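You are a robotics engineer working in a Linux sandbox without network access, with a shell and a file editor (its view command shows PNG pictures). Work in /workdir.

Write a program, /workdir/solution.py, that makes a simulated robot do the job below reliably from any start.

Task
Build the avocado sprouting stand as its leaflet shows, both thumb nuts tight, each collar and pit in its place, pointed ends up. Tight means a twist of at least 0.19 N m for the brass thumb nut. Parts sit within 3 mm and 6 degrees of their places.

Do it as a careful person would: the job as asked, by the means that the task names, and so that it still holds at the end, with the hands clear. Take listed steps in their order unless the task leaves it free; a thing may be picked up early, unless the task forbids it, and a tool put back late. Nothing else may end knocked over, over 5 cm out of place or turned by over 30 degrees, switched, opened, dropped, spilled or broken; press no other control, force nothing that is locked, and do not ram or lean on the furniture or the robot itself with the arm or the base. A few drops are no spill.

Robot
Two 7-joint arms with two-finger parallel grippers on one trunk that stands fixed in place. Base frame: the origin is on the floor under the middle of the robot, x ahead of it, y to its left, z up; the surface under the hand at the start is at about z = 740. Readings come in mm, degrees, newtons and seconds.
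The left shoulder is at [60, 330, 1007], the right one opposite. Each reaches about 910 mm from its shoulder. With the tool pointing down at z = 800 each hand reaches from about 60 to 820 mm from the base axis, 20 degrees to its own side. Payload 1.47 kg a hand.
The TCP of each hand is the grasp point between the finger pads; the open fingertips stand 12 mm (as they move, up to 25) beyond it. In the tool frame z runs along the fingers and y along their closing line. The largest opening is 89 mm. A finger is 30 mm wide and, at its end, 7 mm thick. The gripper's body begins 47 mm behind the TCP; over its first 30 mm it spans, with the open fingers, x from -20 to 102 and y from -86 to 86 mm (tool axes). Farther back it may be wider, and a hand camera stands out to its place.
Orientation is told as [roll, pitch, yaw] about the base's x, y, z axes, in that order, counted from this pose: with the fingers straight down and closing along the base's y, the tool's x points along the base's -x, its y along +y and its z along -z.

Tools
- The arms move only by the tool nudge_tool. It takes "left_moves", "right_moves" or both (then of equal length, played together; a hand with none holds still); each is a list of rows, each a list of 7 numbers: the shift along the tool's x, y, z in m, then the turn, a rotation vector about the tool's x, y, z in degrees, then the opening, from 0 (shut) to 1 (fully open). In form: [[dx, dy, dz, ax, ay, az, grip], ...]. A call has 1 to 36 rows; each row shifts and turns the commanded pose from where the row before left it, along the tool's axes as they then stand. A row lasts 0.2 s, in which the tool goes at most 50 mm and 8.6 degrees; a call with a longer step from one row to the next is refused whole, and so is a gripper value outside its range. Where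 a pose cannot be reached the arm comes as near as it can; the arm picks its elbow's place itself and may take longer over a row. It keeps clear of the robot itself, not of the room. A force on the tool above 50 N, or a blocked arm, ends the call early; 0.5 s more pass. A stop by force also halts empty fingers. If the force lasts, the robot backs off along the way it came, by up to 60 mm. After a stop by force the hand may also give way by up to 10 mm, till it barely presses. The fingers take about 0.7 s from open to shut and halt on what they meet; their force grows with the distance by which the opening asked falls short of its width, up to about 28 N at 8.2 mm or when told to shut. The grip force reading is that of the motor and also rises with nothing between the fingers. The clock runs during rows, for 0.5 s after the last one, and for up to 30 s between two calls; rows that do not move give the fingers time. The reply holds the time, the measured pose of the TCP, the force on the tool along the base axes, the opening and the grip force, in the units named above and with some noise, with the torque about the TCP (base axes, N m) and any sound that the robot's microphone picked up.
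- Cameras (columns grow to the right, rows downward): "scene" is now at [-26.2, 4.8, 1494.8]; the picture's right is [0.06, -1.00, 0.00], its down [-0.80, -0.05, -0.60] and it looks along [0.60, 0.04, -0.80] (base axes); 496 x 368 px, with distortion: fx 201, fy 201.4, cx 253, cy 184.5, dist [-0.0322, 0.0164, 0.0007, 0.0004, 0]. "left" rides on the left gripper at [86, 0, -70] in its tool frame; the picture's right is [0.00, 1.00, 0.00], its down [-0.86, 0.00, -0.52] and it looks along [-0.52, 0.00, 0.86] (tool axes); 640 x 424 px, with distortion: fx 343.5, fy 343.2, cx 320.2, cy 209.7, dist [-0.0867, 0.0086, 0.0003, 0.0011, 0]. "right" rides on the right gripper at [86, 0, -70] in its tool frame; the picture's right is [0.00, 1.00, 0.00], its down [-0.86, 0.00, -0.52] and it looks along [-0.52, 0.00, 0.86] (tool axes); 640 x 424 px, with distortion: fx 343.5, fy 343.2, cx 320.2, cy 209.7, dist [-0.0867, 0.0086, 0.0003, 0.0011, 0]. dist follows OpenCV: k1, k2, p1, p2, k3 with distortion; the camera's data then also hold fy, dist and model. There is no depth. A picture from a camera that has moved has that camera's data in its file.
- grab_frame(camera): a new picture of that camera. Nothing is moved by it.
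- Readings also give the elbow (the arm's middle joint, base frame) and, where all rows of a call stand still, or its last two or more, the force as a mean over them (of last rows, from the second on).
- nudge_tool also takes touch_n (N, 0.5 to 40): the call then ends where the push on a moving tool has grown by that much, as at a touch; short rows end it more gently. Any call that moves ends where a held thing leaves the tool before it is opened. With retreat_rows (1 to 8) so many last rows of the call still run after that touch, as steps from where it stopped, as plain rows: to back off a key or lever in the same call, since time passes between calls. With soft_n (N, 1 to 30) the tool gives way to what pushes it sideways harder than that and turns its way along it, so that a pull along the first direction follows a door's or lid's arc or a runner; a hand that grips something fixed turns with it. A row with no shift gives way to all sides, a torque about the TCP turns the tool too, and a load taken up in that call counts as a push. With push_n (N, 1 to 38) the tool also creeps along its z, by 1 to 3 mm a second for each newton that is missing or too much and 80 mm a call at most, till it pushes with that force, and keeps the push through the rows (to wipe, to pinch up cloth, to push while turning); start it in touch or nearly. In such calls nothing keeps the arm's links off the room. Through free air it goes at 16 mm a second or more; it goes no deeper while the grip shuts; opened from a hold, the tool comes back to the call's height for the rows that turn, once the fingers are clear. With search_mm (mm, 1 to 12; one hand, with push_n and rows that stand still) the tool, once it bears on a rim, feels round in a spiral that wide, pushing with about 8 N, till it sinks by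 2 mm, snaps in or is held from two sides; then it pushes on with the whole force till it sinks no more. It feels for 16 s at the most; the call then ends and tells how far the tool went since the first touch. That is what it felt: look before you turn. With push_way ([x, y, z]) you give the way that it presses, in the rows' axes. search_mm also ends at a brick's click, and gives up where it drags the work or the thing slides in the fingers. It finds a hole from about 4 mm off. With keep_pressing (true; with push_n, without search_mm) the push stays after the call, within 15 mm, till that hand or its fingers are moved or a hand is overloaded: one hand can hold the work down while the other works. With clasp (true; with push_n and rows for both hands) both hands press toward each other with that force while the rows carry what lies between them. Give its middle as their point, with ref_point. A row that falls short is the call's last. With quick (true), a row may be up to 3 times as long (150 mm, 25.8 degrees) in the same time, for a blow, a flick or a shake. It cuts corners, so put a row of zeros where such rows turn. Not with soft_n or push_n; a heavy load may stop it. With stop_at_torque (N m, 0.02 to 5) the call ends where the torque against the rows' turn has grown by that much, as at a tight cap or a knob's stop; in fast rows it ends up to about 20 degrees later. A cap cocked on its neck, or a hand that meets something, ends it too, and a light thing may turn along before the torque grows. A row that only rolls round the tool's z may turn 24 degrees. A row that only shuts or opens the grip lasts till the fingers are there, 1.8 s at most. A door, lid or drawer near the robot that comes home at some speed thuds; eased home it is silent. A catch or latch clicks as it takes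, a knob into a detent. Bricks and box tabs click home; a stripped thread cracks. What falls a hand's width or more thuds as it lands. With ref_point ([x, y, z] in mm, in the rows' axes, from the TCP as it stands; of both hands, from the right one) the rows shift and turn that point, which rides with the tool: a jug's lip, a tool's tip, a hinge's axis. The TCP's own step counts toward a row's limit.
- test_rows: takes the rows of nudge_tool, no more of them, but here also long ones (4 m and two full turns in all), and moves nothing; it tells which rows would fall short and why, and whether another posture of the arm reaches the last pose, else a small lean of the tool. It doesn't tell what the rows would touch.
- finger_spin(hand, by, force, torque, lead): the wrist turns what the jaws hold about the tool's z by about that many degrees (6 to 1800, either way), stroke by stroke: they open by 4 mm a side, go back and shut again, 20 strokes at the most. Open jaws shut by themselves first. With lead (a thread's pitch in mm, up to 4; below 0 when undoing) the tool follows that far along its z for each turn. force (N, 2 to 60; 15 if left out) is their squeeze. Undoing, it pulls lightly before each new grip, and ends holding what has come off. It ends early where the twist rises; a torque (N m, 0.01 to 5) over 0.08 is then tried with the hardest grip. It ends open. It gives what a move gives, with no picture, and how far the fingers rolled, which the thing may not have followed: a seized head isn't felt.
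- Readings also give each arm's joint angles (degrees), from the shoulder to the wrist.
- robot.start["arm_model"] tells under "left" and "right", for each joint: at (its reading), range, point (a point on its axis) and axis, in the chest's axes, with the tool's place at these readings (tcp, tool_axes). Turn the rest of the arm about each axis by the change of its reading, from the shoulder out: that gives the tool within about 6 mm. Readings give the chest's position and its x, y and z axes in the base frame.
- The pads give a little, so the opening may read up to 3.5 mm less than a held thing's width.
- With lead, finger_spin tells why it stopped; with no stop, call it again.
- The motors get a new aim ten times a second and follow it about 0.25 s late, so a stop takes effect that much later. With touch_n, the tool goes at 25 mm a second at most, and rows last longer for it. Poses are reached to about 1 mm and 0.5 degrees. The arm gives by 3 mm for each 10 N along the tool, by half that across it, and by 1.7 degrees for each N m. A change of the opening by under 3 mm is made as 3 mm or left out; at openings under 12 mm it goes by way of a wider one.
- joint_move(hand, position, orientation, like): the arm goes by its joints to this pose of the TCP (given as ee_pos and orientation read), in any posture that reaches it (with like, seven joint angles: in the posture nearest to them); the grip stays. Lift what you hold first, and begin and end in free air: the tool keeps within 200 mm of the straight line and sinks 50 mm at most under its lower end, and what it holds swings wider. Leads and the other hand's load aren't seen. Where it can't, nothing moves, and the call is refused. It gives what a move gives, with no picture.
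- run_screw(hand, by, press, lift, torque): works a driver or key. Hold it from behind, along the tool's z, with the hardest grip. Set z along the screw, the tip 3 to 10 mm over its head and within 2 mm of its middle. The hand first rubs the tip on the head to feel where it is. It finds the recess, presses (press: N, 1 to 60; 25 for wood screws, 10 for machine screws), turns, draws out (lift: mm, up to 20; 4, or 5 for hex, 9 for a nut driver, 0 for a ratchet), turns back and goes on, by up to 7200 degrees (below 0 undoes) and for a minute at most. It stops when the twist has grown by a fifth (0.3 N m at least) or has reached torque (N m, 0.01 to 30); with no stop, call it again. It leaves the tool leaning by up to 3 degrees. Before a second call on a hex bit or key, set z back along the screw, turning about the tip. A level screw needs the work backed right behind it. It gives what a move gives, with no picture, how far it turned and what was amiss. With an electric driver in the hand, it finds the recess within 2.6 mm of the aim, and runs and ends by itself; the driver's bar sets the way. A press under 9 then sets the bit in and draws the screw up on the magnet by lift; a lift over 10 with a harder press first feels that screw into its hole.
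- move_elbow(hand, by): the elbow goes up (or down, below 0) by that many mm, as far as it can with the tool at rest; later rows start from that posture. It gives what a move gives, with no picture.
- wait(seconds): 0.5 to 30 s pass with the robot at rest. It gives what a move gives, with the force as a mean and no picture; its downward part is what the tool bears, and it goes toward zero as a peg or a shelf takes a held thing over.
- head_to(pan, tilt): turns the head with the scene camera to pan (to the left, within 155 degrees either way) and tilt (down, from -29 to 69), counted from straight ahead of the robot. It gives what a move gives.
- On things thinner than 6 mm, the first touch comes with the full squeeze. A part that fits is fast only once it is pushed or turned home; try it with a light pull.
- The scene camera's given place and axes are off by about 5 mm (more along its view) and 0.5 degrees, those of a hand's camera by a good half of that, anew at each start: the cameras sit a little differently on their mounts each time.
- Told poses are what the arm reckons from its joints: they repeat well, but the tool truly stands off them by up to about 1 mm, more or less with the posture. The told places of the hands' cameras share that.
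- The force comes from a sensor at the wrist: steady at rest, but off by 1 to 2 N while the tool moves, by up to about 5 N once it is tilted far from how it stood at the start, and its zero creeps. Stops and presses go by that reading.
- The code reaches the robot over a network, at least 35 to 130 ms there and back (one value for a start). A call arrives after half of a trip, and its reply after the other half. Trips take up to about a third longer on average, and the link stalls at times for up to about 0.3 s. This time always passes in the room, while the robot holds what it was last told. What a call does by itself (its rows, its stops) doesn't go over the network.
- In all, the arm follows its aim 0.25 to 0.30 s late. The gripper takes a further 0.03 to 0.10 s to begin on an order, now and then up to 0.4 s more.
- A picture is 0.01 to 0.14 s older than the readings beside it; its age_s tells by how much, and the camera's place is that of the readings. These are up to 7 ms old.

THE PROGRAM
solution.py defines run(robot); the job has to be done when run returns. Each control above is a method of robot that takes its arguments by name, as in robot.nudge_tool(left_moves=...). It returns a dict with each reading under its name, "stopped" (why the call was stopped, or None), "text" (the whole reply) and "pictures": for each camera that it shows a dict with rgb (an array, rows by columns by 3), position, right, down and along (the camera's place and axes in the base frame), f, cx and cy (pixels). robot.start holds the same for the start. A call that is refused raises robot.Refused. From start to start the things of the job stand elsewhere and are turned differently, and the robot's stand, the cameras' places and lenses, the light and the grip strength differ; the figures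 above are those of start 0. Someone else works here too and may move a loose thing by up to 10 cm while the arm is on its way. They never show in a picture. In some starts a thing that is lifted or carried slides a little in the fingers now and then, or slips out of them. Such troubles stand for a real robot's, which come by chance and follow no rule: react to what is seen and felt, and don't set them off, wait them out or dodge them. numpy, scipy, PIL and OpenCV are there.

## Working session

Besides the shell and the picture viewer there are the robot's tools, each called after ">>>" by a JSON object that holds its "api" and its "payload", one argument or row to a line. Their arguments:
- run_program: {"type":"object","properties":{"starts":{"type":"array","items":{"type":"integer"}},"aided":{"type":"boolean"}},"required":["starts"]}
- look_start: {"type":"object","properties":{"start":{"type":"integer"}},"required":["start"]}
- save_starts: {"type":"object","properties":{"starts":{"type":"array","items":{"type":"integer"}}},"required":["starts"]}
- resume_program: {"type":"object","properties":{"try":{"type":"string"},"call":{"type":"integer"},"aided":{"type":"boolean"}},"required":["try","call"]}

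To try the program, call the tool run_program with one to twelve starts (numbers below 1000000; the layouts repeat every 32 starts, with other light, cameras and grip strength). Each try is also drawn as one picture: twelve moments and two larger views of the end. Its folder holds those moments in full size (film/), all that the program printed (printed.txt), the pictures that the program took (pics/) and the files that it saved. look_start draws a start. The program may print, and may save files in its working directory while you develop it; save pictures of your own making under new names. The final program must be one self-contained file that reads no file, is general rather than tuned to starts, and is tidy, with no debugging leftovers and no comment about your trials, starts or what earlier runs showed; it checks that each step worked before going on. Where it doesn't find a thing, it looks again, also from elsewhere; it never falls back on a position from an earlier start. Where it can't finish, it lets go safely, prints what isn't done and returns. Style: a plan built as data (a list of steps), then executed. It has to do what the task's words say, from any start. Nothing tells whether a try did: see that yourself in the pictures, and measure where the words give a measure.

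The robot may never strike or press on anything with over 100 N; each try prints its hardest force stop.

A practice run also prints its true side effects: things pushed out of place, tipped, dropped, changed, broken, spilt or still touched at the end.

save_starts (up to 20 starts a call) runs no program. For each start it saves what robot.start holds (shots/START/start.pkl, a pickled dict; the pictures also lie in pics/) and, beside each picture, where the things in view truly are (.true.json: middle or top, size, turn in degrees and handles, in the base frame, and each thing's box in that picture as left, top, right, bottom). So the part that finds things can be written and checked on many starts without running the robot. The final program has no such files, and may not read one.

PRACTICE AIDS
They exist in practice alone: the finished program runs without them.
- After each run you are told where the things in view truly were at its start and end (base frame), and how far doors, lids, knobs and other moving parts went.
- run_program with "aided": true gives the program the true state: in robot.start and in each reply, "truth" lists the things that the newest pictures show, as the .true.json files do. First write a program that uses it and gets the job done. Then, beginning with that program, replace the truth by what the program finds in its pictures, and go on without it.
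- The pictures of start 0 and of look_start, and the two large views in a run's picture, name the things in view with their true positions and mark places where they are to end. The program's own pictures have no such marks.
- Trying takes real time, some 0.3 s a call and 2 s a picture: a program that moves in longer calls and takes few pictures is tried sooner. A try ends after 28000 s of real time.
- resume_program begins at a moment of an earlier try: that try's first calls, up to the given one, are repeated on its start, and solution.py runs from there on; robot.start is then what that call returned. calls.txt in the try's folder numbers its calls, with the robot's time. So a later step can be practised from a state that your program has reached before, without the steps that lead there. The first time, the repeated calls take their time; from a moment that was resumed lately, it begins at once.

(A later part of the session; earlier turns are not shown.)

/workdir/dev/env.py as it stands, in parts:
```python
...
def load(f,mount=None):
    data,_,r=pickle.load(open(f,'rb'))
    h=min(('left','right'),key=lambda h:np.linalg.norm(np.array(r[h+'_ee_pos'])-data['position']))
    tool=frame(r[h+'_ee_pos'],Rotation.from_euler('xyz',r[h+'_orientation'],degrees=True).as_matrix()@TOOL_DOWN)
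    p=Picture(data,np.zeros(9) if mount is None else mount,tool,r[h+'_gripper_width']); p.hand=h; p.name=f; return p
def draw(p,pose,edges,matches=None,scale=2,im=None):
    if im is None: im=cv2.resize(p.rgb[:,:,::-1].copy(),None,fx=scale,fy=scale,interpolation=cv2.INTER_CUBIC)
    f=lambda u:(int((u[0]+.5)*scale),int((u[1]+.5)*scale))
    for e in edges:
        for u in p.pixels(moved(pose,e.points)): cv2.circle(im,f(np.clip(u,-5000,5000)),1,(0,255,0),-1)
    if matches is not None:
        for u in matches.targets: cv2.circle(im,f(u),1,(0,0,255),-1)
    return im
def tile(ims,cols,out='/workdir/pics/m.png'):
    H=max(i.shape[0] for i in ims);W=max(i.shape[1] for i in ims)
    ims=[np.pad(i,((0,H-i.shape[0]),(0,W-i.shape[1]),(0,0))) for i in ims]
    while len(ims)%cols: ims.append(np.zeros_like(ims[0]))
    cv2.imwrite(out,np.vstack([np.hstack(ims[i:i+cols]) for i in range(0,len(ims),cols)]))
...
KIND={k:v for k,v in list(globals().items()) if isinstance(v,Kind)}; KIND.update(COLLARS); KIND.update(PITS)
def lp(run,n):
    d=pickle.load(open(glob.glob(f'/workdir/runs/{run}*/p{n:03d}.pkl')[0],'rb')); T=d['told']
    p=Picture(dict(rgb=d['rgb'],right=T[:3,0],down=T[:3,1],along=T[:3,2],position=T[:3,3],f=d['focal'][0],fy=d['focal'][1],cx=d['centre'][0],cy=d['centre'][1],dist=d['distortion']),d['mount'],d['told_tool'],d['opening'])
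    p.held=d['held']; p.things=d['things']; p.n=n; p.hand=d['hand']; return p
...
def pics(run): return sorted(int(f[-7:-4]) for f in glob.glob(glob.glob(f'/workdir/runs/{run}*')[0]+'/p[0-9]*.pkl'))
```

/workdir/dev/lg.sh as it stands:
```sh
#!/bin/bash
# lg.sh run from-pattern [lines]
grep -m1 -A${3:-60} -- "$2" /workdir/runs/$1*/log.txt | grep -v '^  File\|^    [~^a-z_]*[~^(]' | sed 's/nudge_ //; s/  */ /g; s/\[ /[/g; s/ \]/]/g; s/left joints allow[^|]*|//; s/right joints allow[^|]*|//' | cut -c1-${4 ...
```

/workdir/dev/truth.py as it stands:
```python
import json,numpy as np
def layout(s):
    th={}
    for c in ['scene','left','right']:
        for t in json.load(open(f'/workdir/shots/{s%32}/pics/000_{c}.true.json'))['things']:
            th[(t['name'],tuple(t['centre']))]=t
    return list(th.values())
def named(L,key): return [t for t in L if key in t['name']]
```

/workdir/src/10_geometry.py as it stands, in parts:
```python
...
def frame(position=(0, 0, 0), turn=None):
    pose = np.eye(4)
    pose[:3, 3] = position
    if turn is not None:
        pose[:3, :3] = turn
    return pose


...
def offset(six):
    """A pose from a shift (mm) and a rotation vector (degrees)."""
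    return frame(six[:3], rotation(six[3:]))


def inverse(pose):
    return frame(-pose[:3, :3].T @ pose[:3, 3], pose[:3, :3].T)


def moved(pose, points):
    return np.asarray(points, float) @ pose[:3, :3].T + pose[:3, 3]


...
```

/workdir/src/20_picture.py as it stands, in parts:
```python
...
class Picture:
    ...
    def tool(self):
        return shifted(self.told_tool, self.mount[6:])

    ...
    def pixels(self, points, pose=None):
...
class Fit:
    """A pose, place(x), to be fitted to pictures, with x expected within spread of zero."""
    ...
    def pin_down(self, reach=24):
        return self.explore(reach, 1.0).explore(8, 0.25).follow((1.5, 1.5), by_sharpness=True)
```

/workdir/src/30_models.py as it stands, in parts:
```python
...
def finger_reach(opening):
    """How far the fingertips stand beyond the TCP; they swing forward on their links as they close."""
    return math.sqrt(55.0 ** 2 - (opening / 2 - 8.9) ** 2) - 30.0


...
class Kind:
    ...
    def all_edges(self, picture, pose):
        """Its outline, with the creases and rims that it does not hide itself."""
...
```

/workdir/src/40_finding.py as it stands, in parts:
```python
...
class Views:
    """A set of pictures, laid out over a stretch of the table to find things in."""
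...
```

```bash
cd /workdir && for r in 012_start2 012_start4 012_start5 011_start2; do echo == $r; awk '/STEP 5|STEP the vase/{exit} /home/{print; c=4; next} c>0{print; c--}' runs/$r/log.txt | grep -v 'fit\|finger\|w[3-9][0-9]\.[0-9] *$' | sed 's/nudge_ //; s/  */ /g; s/\[ /[/g; s/ \]/]/g; s/, .search_mm.*}/}/; s/STOP.*//; s/ |.*M/ M/' | cut -c1-130 | head -18; done
```

```text
== 012_start2
 home [647.6 120.6 821.1]
 #52 t104 l n1 p[647.5 120.3 839.7] a[-179.5 0. -0.3] F[0.2 0.7 -0.6] w20.2 
 #53 t105 l n1 {'touch_n': 4} p[647.8 120. 833.3] a[-179.5 0. -0.3] F[0.1 0.9 -0.7] w20.2 
 #54 t123 l n2 {'push_n': 8} p[650.7 121.5 819.2] a[179.4 -0.3 -0.] F[-3.9 2.1 7.] w20.2 
 left joints allow a turn about the tool's z of: [220.0, -190.0] M [0.01, 0.15, 0.05]
 home [645.6 -138.3 822.5]
 #72 t148 r n1 p[645.7 -138. 842.1] a[179.8 9.9 0.2] F[-0.7 -0.1 0.] w20.2 
 #73 t150 r n1 {'touch_n': 4} p[646. -138.1 822.2] a[179.8 9.9 0.2] F[-0.7 -0.1 0.5] w20.2 
 home [647.3 -9. 842.7]
 #93 t180 l n1 {'touch_n': 4} p[647.2 -9.7 852.7] a[90.1 -0.4 0.1] F[-0.2 0.4 0.2] w60.1 
 #94 t194 l n2 {'push_n': 8} p[647.5 -7.2 842.5] a[89.8 1.2 -0.6] F[0.4 -0.2 0.6] w60.1 
 left joints allow a turn about the tool's z of: [130.0, -250.0] M [0.14, 0.09, 0.03]
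 home [647.2 121.9 856.9]
 #111 t212 l n1 p[647.5 122.4 872.2] a[149.7 0.1 0.2] F[0. 0.4 -1.1] w24.1 
 #112 t214 l n1 {'touch_n': 4} p[647.7 121.3 862.9] a[149.2 0. -0.2] F[0.5 0.3 -0.3] w24.1 
 home [649. -137.5 857.3]
 #145 t410 r n1 p[649.1 -137.2 872.3] a[-164.7 0.2 -0.1] F[-0.5 -0.4 -0.6] w23.8 
 #146 t412 r n1 {'touch_n': 4} p[648.7 -137.8 863.1] a[-164.7 0.3 -0.1] F[-0.1 -0.7 0.5] w23.8 
== 012_start4
 home [631.3 146.5 820.9]
 #52 t104 l n1 p[631.1 146.2 840.3] a[92.5 0.3 0.] F[0. -0.1 -0.1] w20.1 
 #53 t105 l n1 {'touch_n': 4} p[630.8 146.3 834.8] a[92.5 0.2 -0.] F[0.1 -0.1 0.1] w20.1 
 #54 t112 l n2 {'push_n': 8} p[631.8 146.6 819.4] a[92.7 -1.7 0.4] F[-0.3 -0.1 0.4] w20.1 
 left joints allow a turn about the tool's z of: [140.0, -230.0] M [0.0, 0.0, 0.0]
 home [642.8 -115.4 819.8]
 #72 t137 r n1 p[642.5 -115.5 838.4] a[-178.1 0.1 -0.1] F[0. -0.2 -0.6] w20.1 
 #73 t138 r n1 {'touch_n': 4} p[642.2 -115.2 834.3] a[-178.1 0.1 -0.1] F[0. -0.4 0.] w20.1 
 #74 t145 r n2 {'push_n': 8} p[639.9 -116.9 818.9] a[-178. 0.4 -0.2] F[0.6 0.2 0.6] w20.1 
 right joints allow a turn about the tool's z of: [190.0, -190.0] M [0.05, -0.05, 0.01]
 home [636.1 35.7 842.5]
 #95 t179 l n1 {'touch_n': 4} p[636.3 35.5 842.7] a[92. -0.1 0.1] F[-0.1 0. 0.5] w60.0 
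 home [632.2 145.7 857.6]
 #111 t197 l n1 p[632.1 145.9 872.2] a[152.3 0. 0.] F[0. -0.1 -1.2] w23.9 
 #112 t198 l n1 {'touch_n': 4} p[633.3 145.1 863.9] a[152.3 0.1 -0.1] F[0.6 -0.4 -0.3] w23.9 
== 012_start5
 home [628.8 130.8 820.1]
 #52 t104 l n1 p[629.2 131. 838.4] a[92.4 0.1 0.2] F[0. -0.2 -0.2] w20.0 
 #53 t106 l n1 {'touch_n': 4} p[629.4 131.3 832.1] a[92.4 0.1 0.2] F[-0.1 -0.3 -0.2] w20.0 
 #54 t124 l n2 {'push_n': 8} p[631.1 130.4 817.9] a[92.1 -0.4 -0.2] F[-0.2 4.3 6.1] w20.0 
 left joints allow a turn about the tool's z of: [130.0, -280.0] M [0.22, -0.02, -0.02]
 home [632.9 -129.1 822.7]
 #71 t144 l n1 p[633. -129.5 842.] a[-179.2 9.9 -0.] F[0. -0.2 -0.5] w20.0 
 #72 t145 l n1 {'touch_n': 4} p[633.2 -127.9 836.4] a[-179.2 9.9 -0.1] F[0.5 -0.1 -0.1] w20.0 
 #73 t162 l n2 {'push_n': 8} p[631.5 -128.3 834.] a[-178.5 10.5 0.8] F[1.2 -2.4 8.3] w20.0 
 left joints allow a turn about the tool's z of: [220.0, -150.0] M [-0.15, 0.0, 0.0]
 home [633.1 -128.6 822.7]
 #80 t186 l n1 p[633.2 -128.8 841.9] a[-179.3 10.1 0.1] F[-0.2 -0.5 -0.3] w20.0 
 #81 t187 l n1 {'touch_n': 4} p[633.7 -128.8 831.1] a[-179.3 10.1 0.1] F[-0.1 0.4 0.2] w20.0 
 #82 t205 l n2 {'push_n': 8} p[631.5 -128.5 828.8] a[-178.9 10.7 0.6] F[2. -2.3 7.9] w20.0 
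 left joints allow a turn about the tool's z of: [220.0, -150.0] M [-0.08, -0.08, -0.01]
 home [632.6 -128.7 822.7]
 #89 t228 l n1 p[633.2 -129. 842.2] a[-179.7 10.3 0.1] F[-0.4 -0.3 -1.] w20.0 
 #90 t230 l n1 {'touch_n': 4} p[633.1 -129.1 826.9] a[-179.7 10.2 0.] F[-0.2 -0.3 -0.1] w20.0 
== 011_start2
 home [646.8 120. 820.3]
 #51 t111 l n1 p[646.9 119.9 839.6] a[-179.4 0.1 0.1] F[0.6 0.3 -0.2] w20.2 
 #52 t113 l n1 {'touch_n': 4} p[646.8 120.3 819.7] a[-179.4 -0. 0.2] F[0. 0.5 1.7] w20.2 
 home [648. -139.7 822.4]
 #68 t137 r n1 p[648.1 -140.2 840.7] a[-179.4 9.9 0.] F[-0.4 0.1 -0.1] w20.2 
 #69 t138 r n1 {'touch_n': 4} p[647.7 -139.7 834.5] a[-179.4 9.9 0.] F[-0.5 0.1 0.] w20.2 
 #70 t156 r n2 {'push_n': 8} p[646.9 -139.5 820.7] a[-179.8 10.5 0.6] F[-1.2 -3.3 10.1] w20.2 
 right joints allow a turn about the tool's z of: [190.0, -190.0] M [-0.12, -0.1, -0.04]
 home [649.9 -9.2 842.1]
 #89 t187 l n1 {'touch_n': 4} p[650.2 -9.6 843.] a[90.3 0.1 -0.2] F[0.1 0.5 0.3] w60.1 
 home [648. 120.2 858.5]
 #104 t204 l n1 p[647.5 120.3 873.6] a[150.3 0.1 0.1] F[0.1 0.2 -1.3] w23.8 
 #105 t206 l n1 {'touch_n': 4} p[648.4 119.9 864.2] a[150.3 0.2 0.1] F[0.4 0.3 -0.9] w23.8 
```

```bash
cd /workdir && cat > dev/t_hold.py <<'E'
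exec(open('/workdir/dev/env.py').read())
np.set_printoptions(precision=1)
for run in sys.argv[1:]:
  last=None
  for n in pics(run)[16:]:
    p=lp(run,n)
    if not p.held: last=None; continue
    kind=KIND[p.held[0]]; hold=p.held[1]
    pad=frame((0,0,finger_reach(p.opening)-10))
    f=Fit([p],kind.all_edges,lambda x:p.tool@pad@offset(x)@inverse(pad)@hold,(3,.3,4,.3,3,.3)).pin_down(30)
    if last is None: print('\n',run[-2:],p.held[0].ljust(8),end='')
    last=1; print(' | %3d %4.1f %4.1f %4.1f a%.2f'%(n,*f.x[[0,2,4]],f.agreement),end='')
E
python dev/t_hold.py 012_start2 012_start4 012_start5
```

```text
 t2 POST     |  19 -1.6  1.0  1.3 a0.73 |  20 -2.1  1.8  1.7 a0.88 |  21 -1.5  1.3  0.4 a0.89
 t2 POST     |  25 -0.6  1.4  0.2 a0.83 |  26  0.1  0.7 -0.4 a0.89 |  27 -0.4  0.8 -0.1 a0.92
 t2 RAIL     |  31  0.2 -0.3 -0.3 a0.91 |  32  0.1 -0.2 -0.3 a0.88 |  33  0.0 -0.1 -0.3 a0.77
 t2 NUT      |  37  0.2 -0.3  0.8 a0.80 |  38 -0.3  0.2 -0.1 a0.80 |  39  0.3 -0.5  0.4 a0.76
 t2 NUT      |  43 -0.1 -0.3  0.0 a0.80 |  44 -0.1 -0.2  0.0 a0.80
 t2 NUT      |  47  1.1 -0.9 -0.0 a0.80 |  48  1.1 -0.9 -0.1 a0.80 |  49  0.8 -0.6 -0.3 a0.80
 t2 VASE     |  53  0.8 -0.1 -0.2 a0.55 |  54  0.8 -0.1 -0.2 a0.57 |  55  0.5  0.1 -0.5 a0.80
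 t2 VASE     |  59 -0.2  0.3  0.0 a0.86 |  60  0.0  0.0  0.3 a0.81
 t2 VASE     |  63  0.5 -0.4  0.7 a0.81 |  64  0.5 -0.4  0.7 a0.83 |  65 -0.2  0.0 -0.0 a0.80
 t2 white    | 165  0.5  0.2 -0.6 a0.96 | 166  0.5  0.2 -0.6 a0.91 | 167  0.5  0.2 -0.5 a0.96
 t2 teal     | 171  0.2  0.1 -0.3 a0.97 | 172  0.1  0.1 -0.3 a0.97 | 173  0.1  0.2 -0.4 a0.96
 t2 yellow   | 177 -0.3  0.2 -0.2 a0.99 | 178 -0.3  0.2 -0.2 a0.98 | 179 -0.4  0.3 -0.2 a0.97
 t2 bare     | 183  0.6 -1.5  0.5 a0.94 | 184  0.9 -1.7  0.4 a0.92 | 185  0.7 -1.6  0.2 a1.00
 t2 sprouted | 189  1.2 -2.0 -2.0 a0.59 | 190  1.2 -2.0 -1.5 a0.62 | 191  1.3  3.1 -0.3 a0.95
 t2 leafy    | 195  1.2  0.5 -0.9 a0.77 | 196  1.4  0.3 -0.7 a0.81 | 197  1.5 -0.3  1.9 a0.79
 t2 STAKE    | 201  0.4 -2.0 -3.1 a0.89 | 202 -3.6  2.5  1.4 a0.98 | 203  0.6 -1.3  1.1 a0.90
 t4 POST     |  19 -1.4  0.8  1.2 a0.78 |  20 -0.8  0.3  0.3 a0.86 |  21 -1.6  0.9  1.0 a0.90
 t4 POST     |  25 -1.6  4.5  1.2 a0.80 |  26 -0.5  3.6  0.0 a0.88 |  27 -0.8  3.8  0.3 a0.95
 t4 RAIL     |  31 -0.4  0.0 -0.1 a0.87 |  32 -0.0 -0.1 -0.2 a0.86 |  33 -0.5  0.1 -0.2 a0.83
 t4 NUT      |  37  0.8 -0.7  0.2 a0.80 |  38  0.1 -0.0 -0.1 a0.80 |  39  0.4 -0.2 -0.1 a0.80
 t4 VASE     |  43 -0.0  0.1 -0.2 a0.63 |  44 -0.2  0.2 -0.3 a0.65 |  45 -0.2  0.2 -0.4 a0.83
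 t4 VASE     |  49  0.4 -0.1  0.3 a0.87 |  50  0.4 -0.1  0.2 a0.89 |  51 -2.0  1.8 -0.9 a0.80
 t4 VASE     |  55 -0.2  0.4 -0.0 a0.60 |  56  0.8 -1.0 -0.2 a0.57 |  57 -0.1  0.2 -0.1 a0.83
 t5 POST     |  19 -1.2  1.0  0.9 a0.77 |  20 -0.2  0.3 -0.1 a0.83 |  21 -0.3  0.3 -0.1 a0.89
 t5 POST     |  25 -1.1  1.1  0.2 a0.89 |  26 -0.4  0.5 -0.2 a0.94 |  27 -0.6  0.7 -0.2 a0.97 |  28  0.8 -4.1 -4.0 a0.93 |  29  2.0 -7.0 -8.3 a0.88
 t5 RAIL     |  33 -0.1 -0.1 -0.0 a0.97 |  34 -0.1 -0.0  0.0 a0.94 |  35 -0.0 -0.1  0.0 a0.85
 t5 NUT      |  39 -0.3 -0.6  0.3 a0.80 |  40 -0.7 -0.3 -0.3 a0.80 |  41 -0.6 -0.4  0.2 a0.76
 t5 NUT      |  45  0.5 -0.9  0.2 a0.80 |  46  0.1 -0.5  0.0 a0.80
 t5 NUT      |  49 -0.2 -0.3  0.7 a0.76 |  50 -0.7  0.1 -0.1 a0.80 |  51 -0.5 -0.0 -0.2 a0.72
 t5 VASE     |  55  0.4 -0.2 -0.1 a0.82 |  56  0.4 -0.2 -0.0 a0.85 |  57 -0.6  0.5 -0.7 a0.84 |  58 -2.9  1.8 -5.0 a0.68 |  59 -0.7 -1.0 -2.4 a0.87
```

```bash
cd /workdir && cat > dev/t_h2.py <<'E'
exec(open('/workdir/dev/env.py').read())
ims=[]
for a in sys.argv[1:]:
    run,n=a.split(':'); p=lp(run,int(n)); kind=KIND[p.held[0]]; T=p.tool@p.held[1]
    im=draw(p,T,kind.all_edges(p,T),None,3); u=(p.pixels(moved(T,kind.cloud))*3); lo=np.maximum(u.min(0)-40,0).astype(int); hi=(u.max(0)+40).astype(int)
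    ims.append((255*(im[lo[1]:hi[1],lo[0]:hi[0]]/255.)**.6).astype(np.uint8))
tile(ims,len(ims))
E
python dev/t_h2.py 012_start4:25 012_start4:27 012_start2:20 012_start5:27 012_start2:203 012_start2:197
```

```text
(no output)
```

View /workdir/pics/m.png

```text
read_image /workdir/pics/m.png failed: ret.returncode=1, ret.stderr=b'convert: the picture is 6906x1124 pixels; each side may be at most 4096\n'
```

```bash
cd /workdir && sed -i 's/u=(p.pixels(moved(T,kind.cloud))\*3); lo=np.maximum(u.min(0)-40,0).astype(int); hi=(u.max(0)+40).astype(int)/u=(p.pixels(moved(T,kind.cloud))*3); lo=np.maximum(u.min(0)-30,0).astype(int); hi=np.minimum((u.max(0)+30).astype(int),lo+(330,720))/' dev/t_h2.py && python dev/t_h2.py 012_start4:25 012_start4:27 012_start2:20 012_start5:27 012_start2:203
```

```text
(no output)
```

View /workdir/pics/m.png

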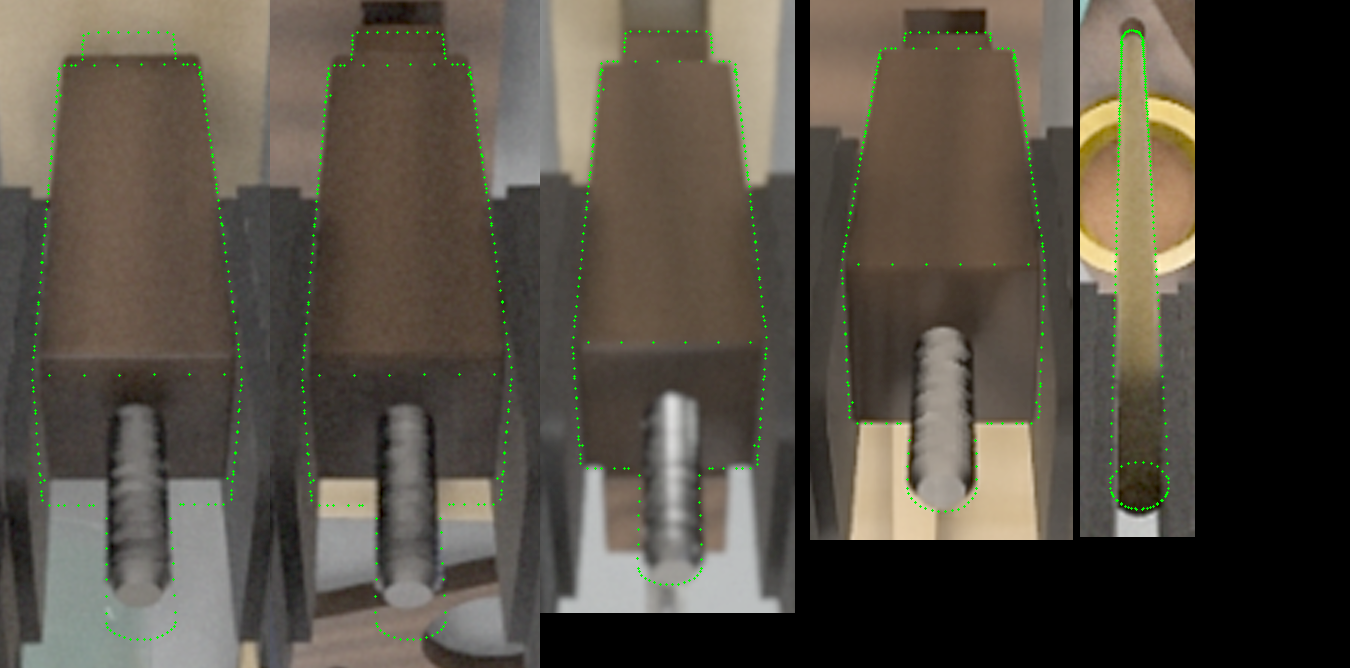

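```bash
cd /workdir && tail -22 runs/012_start4/log.txt | cut -c1-200 | head -12
```

```text
  File "solution.py", line 1519, in g
    r=f(self,*a,**k)
  File "solution.py", line 1440, in carry_out
    return self.build_in(step)
           ~~~~~~~~~~~~~^^^^^^
  File "solution.py", line 1402, in build_in
    self.take(part, plan)
    ~~~~~~~~~^^^^^^^^^^^^
  File "solution.py", line 1309, in take
    self.go(hand, hand.within_reach(stance.backed(55), 3))
    ~~~~~~~^^^^^^^^^^^^^^^^^^^^^^^^^^^^^^^^^^^^^^^^^^^^^^^
  File "solution.py", line 1226, in go
```

```bash
cd /workdir && dev/lg.sh 012_start4 'STEP 7' 22 200 | tail -9; tail -10 runs/012_start4/log.txt | grep -v '~~' | cut -c1-150
```

```text
 home [637.7 -60.4 859.]
 #173 t432 l n1 p[637.9 -60.8 934.6] a[137.5 9.9 -0.1] F[0.3 -0.1 -1.2] w46.0 
 #174 t437 l n2 {'touch_n': 4} p[637.5 -61.3 857.5] a[137.5 10. -0.1] F[0.2 -0.3 -0.7] w46.0 STOP row 2: touch 
 #175 t438 l n2 p[637.5 -61.4 857.5] a[137.5 10. -0.1] F[-0.1 -0.1 -0.4] w68.4 
 #176 t439 l n3 p[637.3 -61.1 912.1] a[137.5 9.9 -0.] F[0.1 -0.1 -0.5] w68.4 
 fit STAND p[58] ag0.90 at[636. 15.8 740.] d[0.2 -0.2 0.] r[-0. -0. -0.2]
STEP 8 the white collar t439.2 cpu 26
 #178 t444 l n18 p[339.5 470.7 1070.1] a[-160. 14.8 0.1] F[0. -0.2 -0.2] w68.4 q[-9 -47 -13 142 -10 70 3]
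Traceback (most recent call last):
  File "solution.py", line 1229, in travel
    stopped = hand.play(self.planner.route(hand, goal))
  File "solution.py", line 1202, in route
    if best[0] < -12:
TypeError: 'NoneType' object is not subscriptable
```

```bash
cd /workdir && grep STOCK runs/012_start4/log.txt | cut -c1-700; python - <<'E'
exec(open('/workdir/dev/env.py').read())
d=pickle.load(open('runs/012_start4/s08.pkl','rb')); print([h['aim'][:3,3] for h in d['hands']])
E
grep ' r ' runs/012_start4/log.txt | tail -6 | cut -c1-170
```

```text
STOCK [('LEAFLET', 778, 26, 741), ('BASE', 637, 16, 740), ('RAIL', 461, -226, 739), ('POST', 459, 235, 745), ('POST', 458, 179, 745), ('HOLDER', 459, 207, 740), ('RACK', 754, -266, 741), ('bare', 752, -255, 788), ('sprouted', 761, -314, 788), ('STAKE', 767, -351, 753), ('leafy', 805, -243, 759), ('white', 631, -355, 740), ('teal', 643, -202, 740), ('yellow', 542, -235, 741), ('NUT', 712, 294, 740), ('NUT', 987, 45, 740), ('REST', 526, -2, 741), ('VASE', 438, 88, 740), ('VASE', 620, 215, 740), ('VASE', 640, 370, 740)] [array([-0.5, -1.1,  1. , -0.3,  0.3, -0.3,  0.1,  0.5, -0.2]), array([-1.3,  0.6,  1.3, -0.2,  0. ,  0.3, -0.1, -0.5, -1.1])]
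[array([637.38, -61.19, 912.31]), array([ 338.54, -470.29, 1268.64])]
  #77 t149 r nudge_ n3  p[ 639.7 -117.4  873.9] a[-178.     0.4   -0.2] F[ 0.1 -0.2 -0.4] w42.2  
  #79 t153 r nudge_ n17  p[ 338.7 -470.6 1068.2] a[160.1  14.8  -0.2] F[ 0.3  0.  -0.4] w42.2  q[-77 -56  30 140  34  81 -39]
  #120 t364 r nudge_ n3  p[ 338.5 -470.6 1118.6] a[159.6  15.2  -0.3] F[ 0.1 -0.4 -0.2] w42.2  
  #122 t368 r nudge_ n3  p[ 338.5 -470.6 1168.3] a[159.7  15.2  -0.3] F[ 0.  -0.4 -0.4] w42.2  
  #124 t371 r nudge_ n3  p[ 338.1 -470.4 1218.9] a[159.7  15.3  -0.2] F[ 0.  -0.3 -0.4] w42.2  
  #126 t374 r nudge_ n3  p[ 338.4 -470.  1268.4] a[159.7  15.2  -0.3] F[-0.4 -0.5  0. ] w42.2  
```

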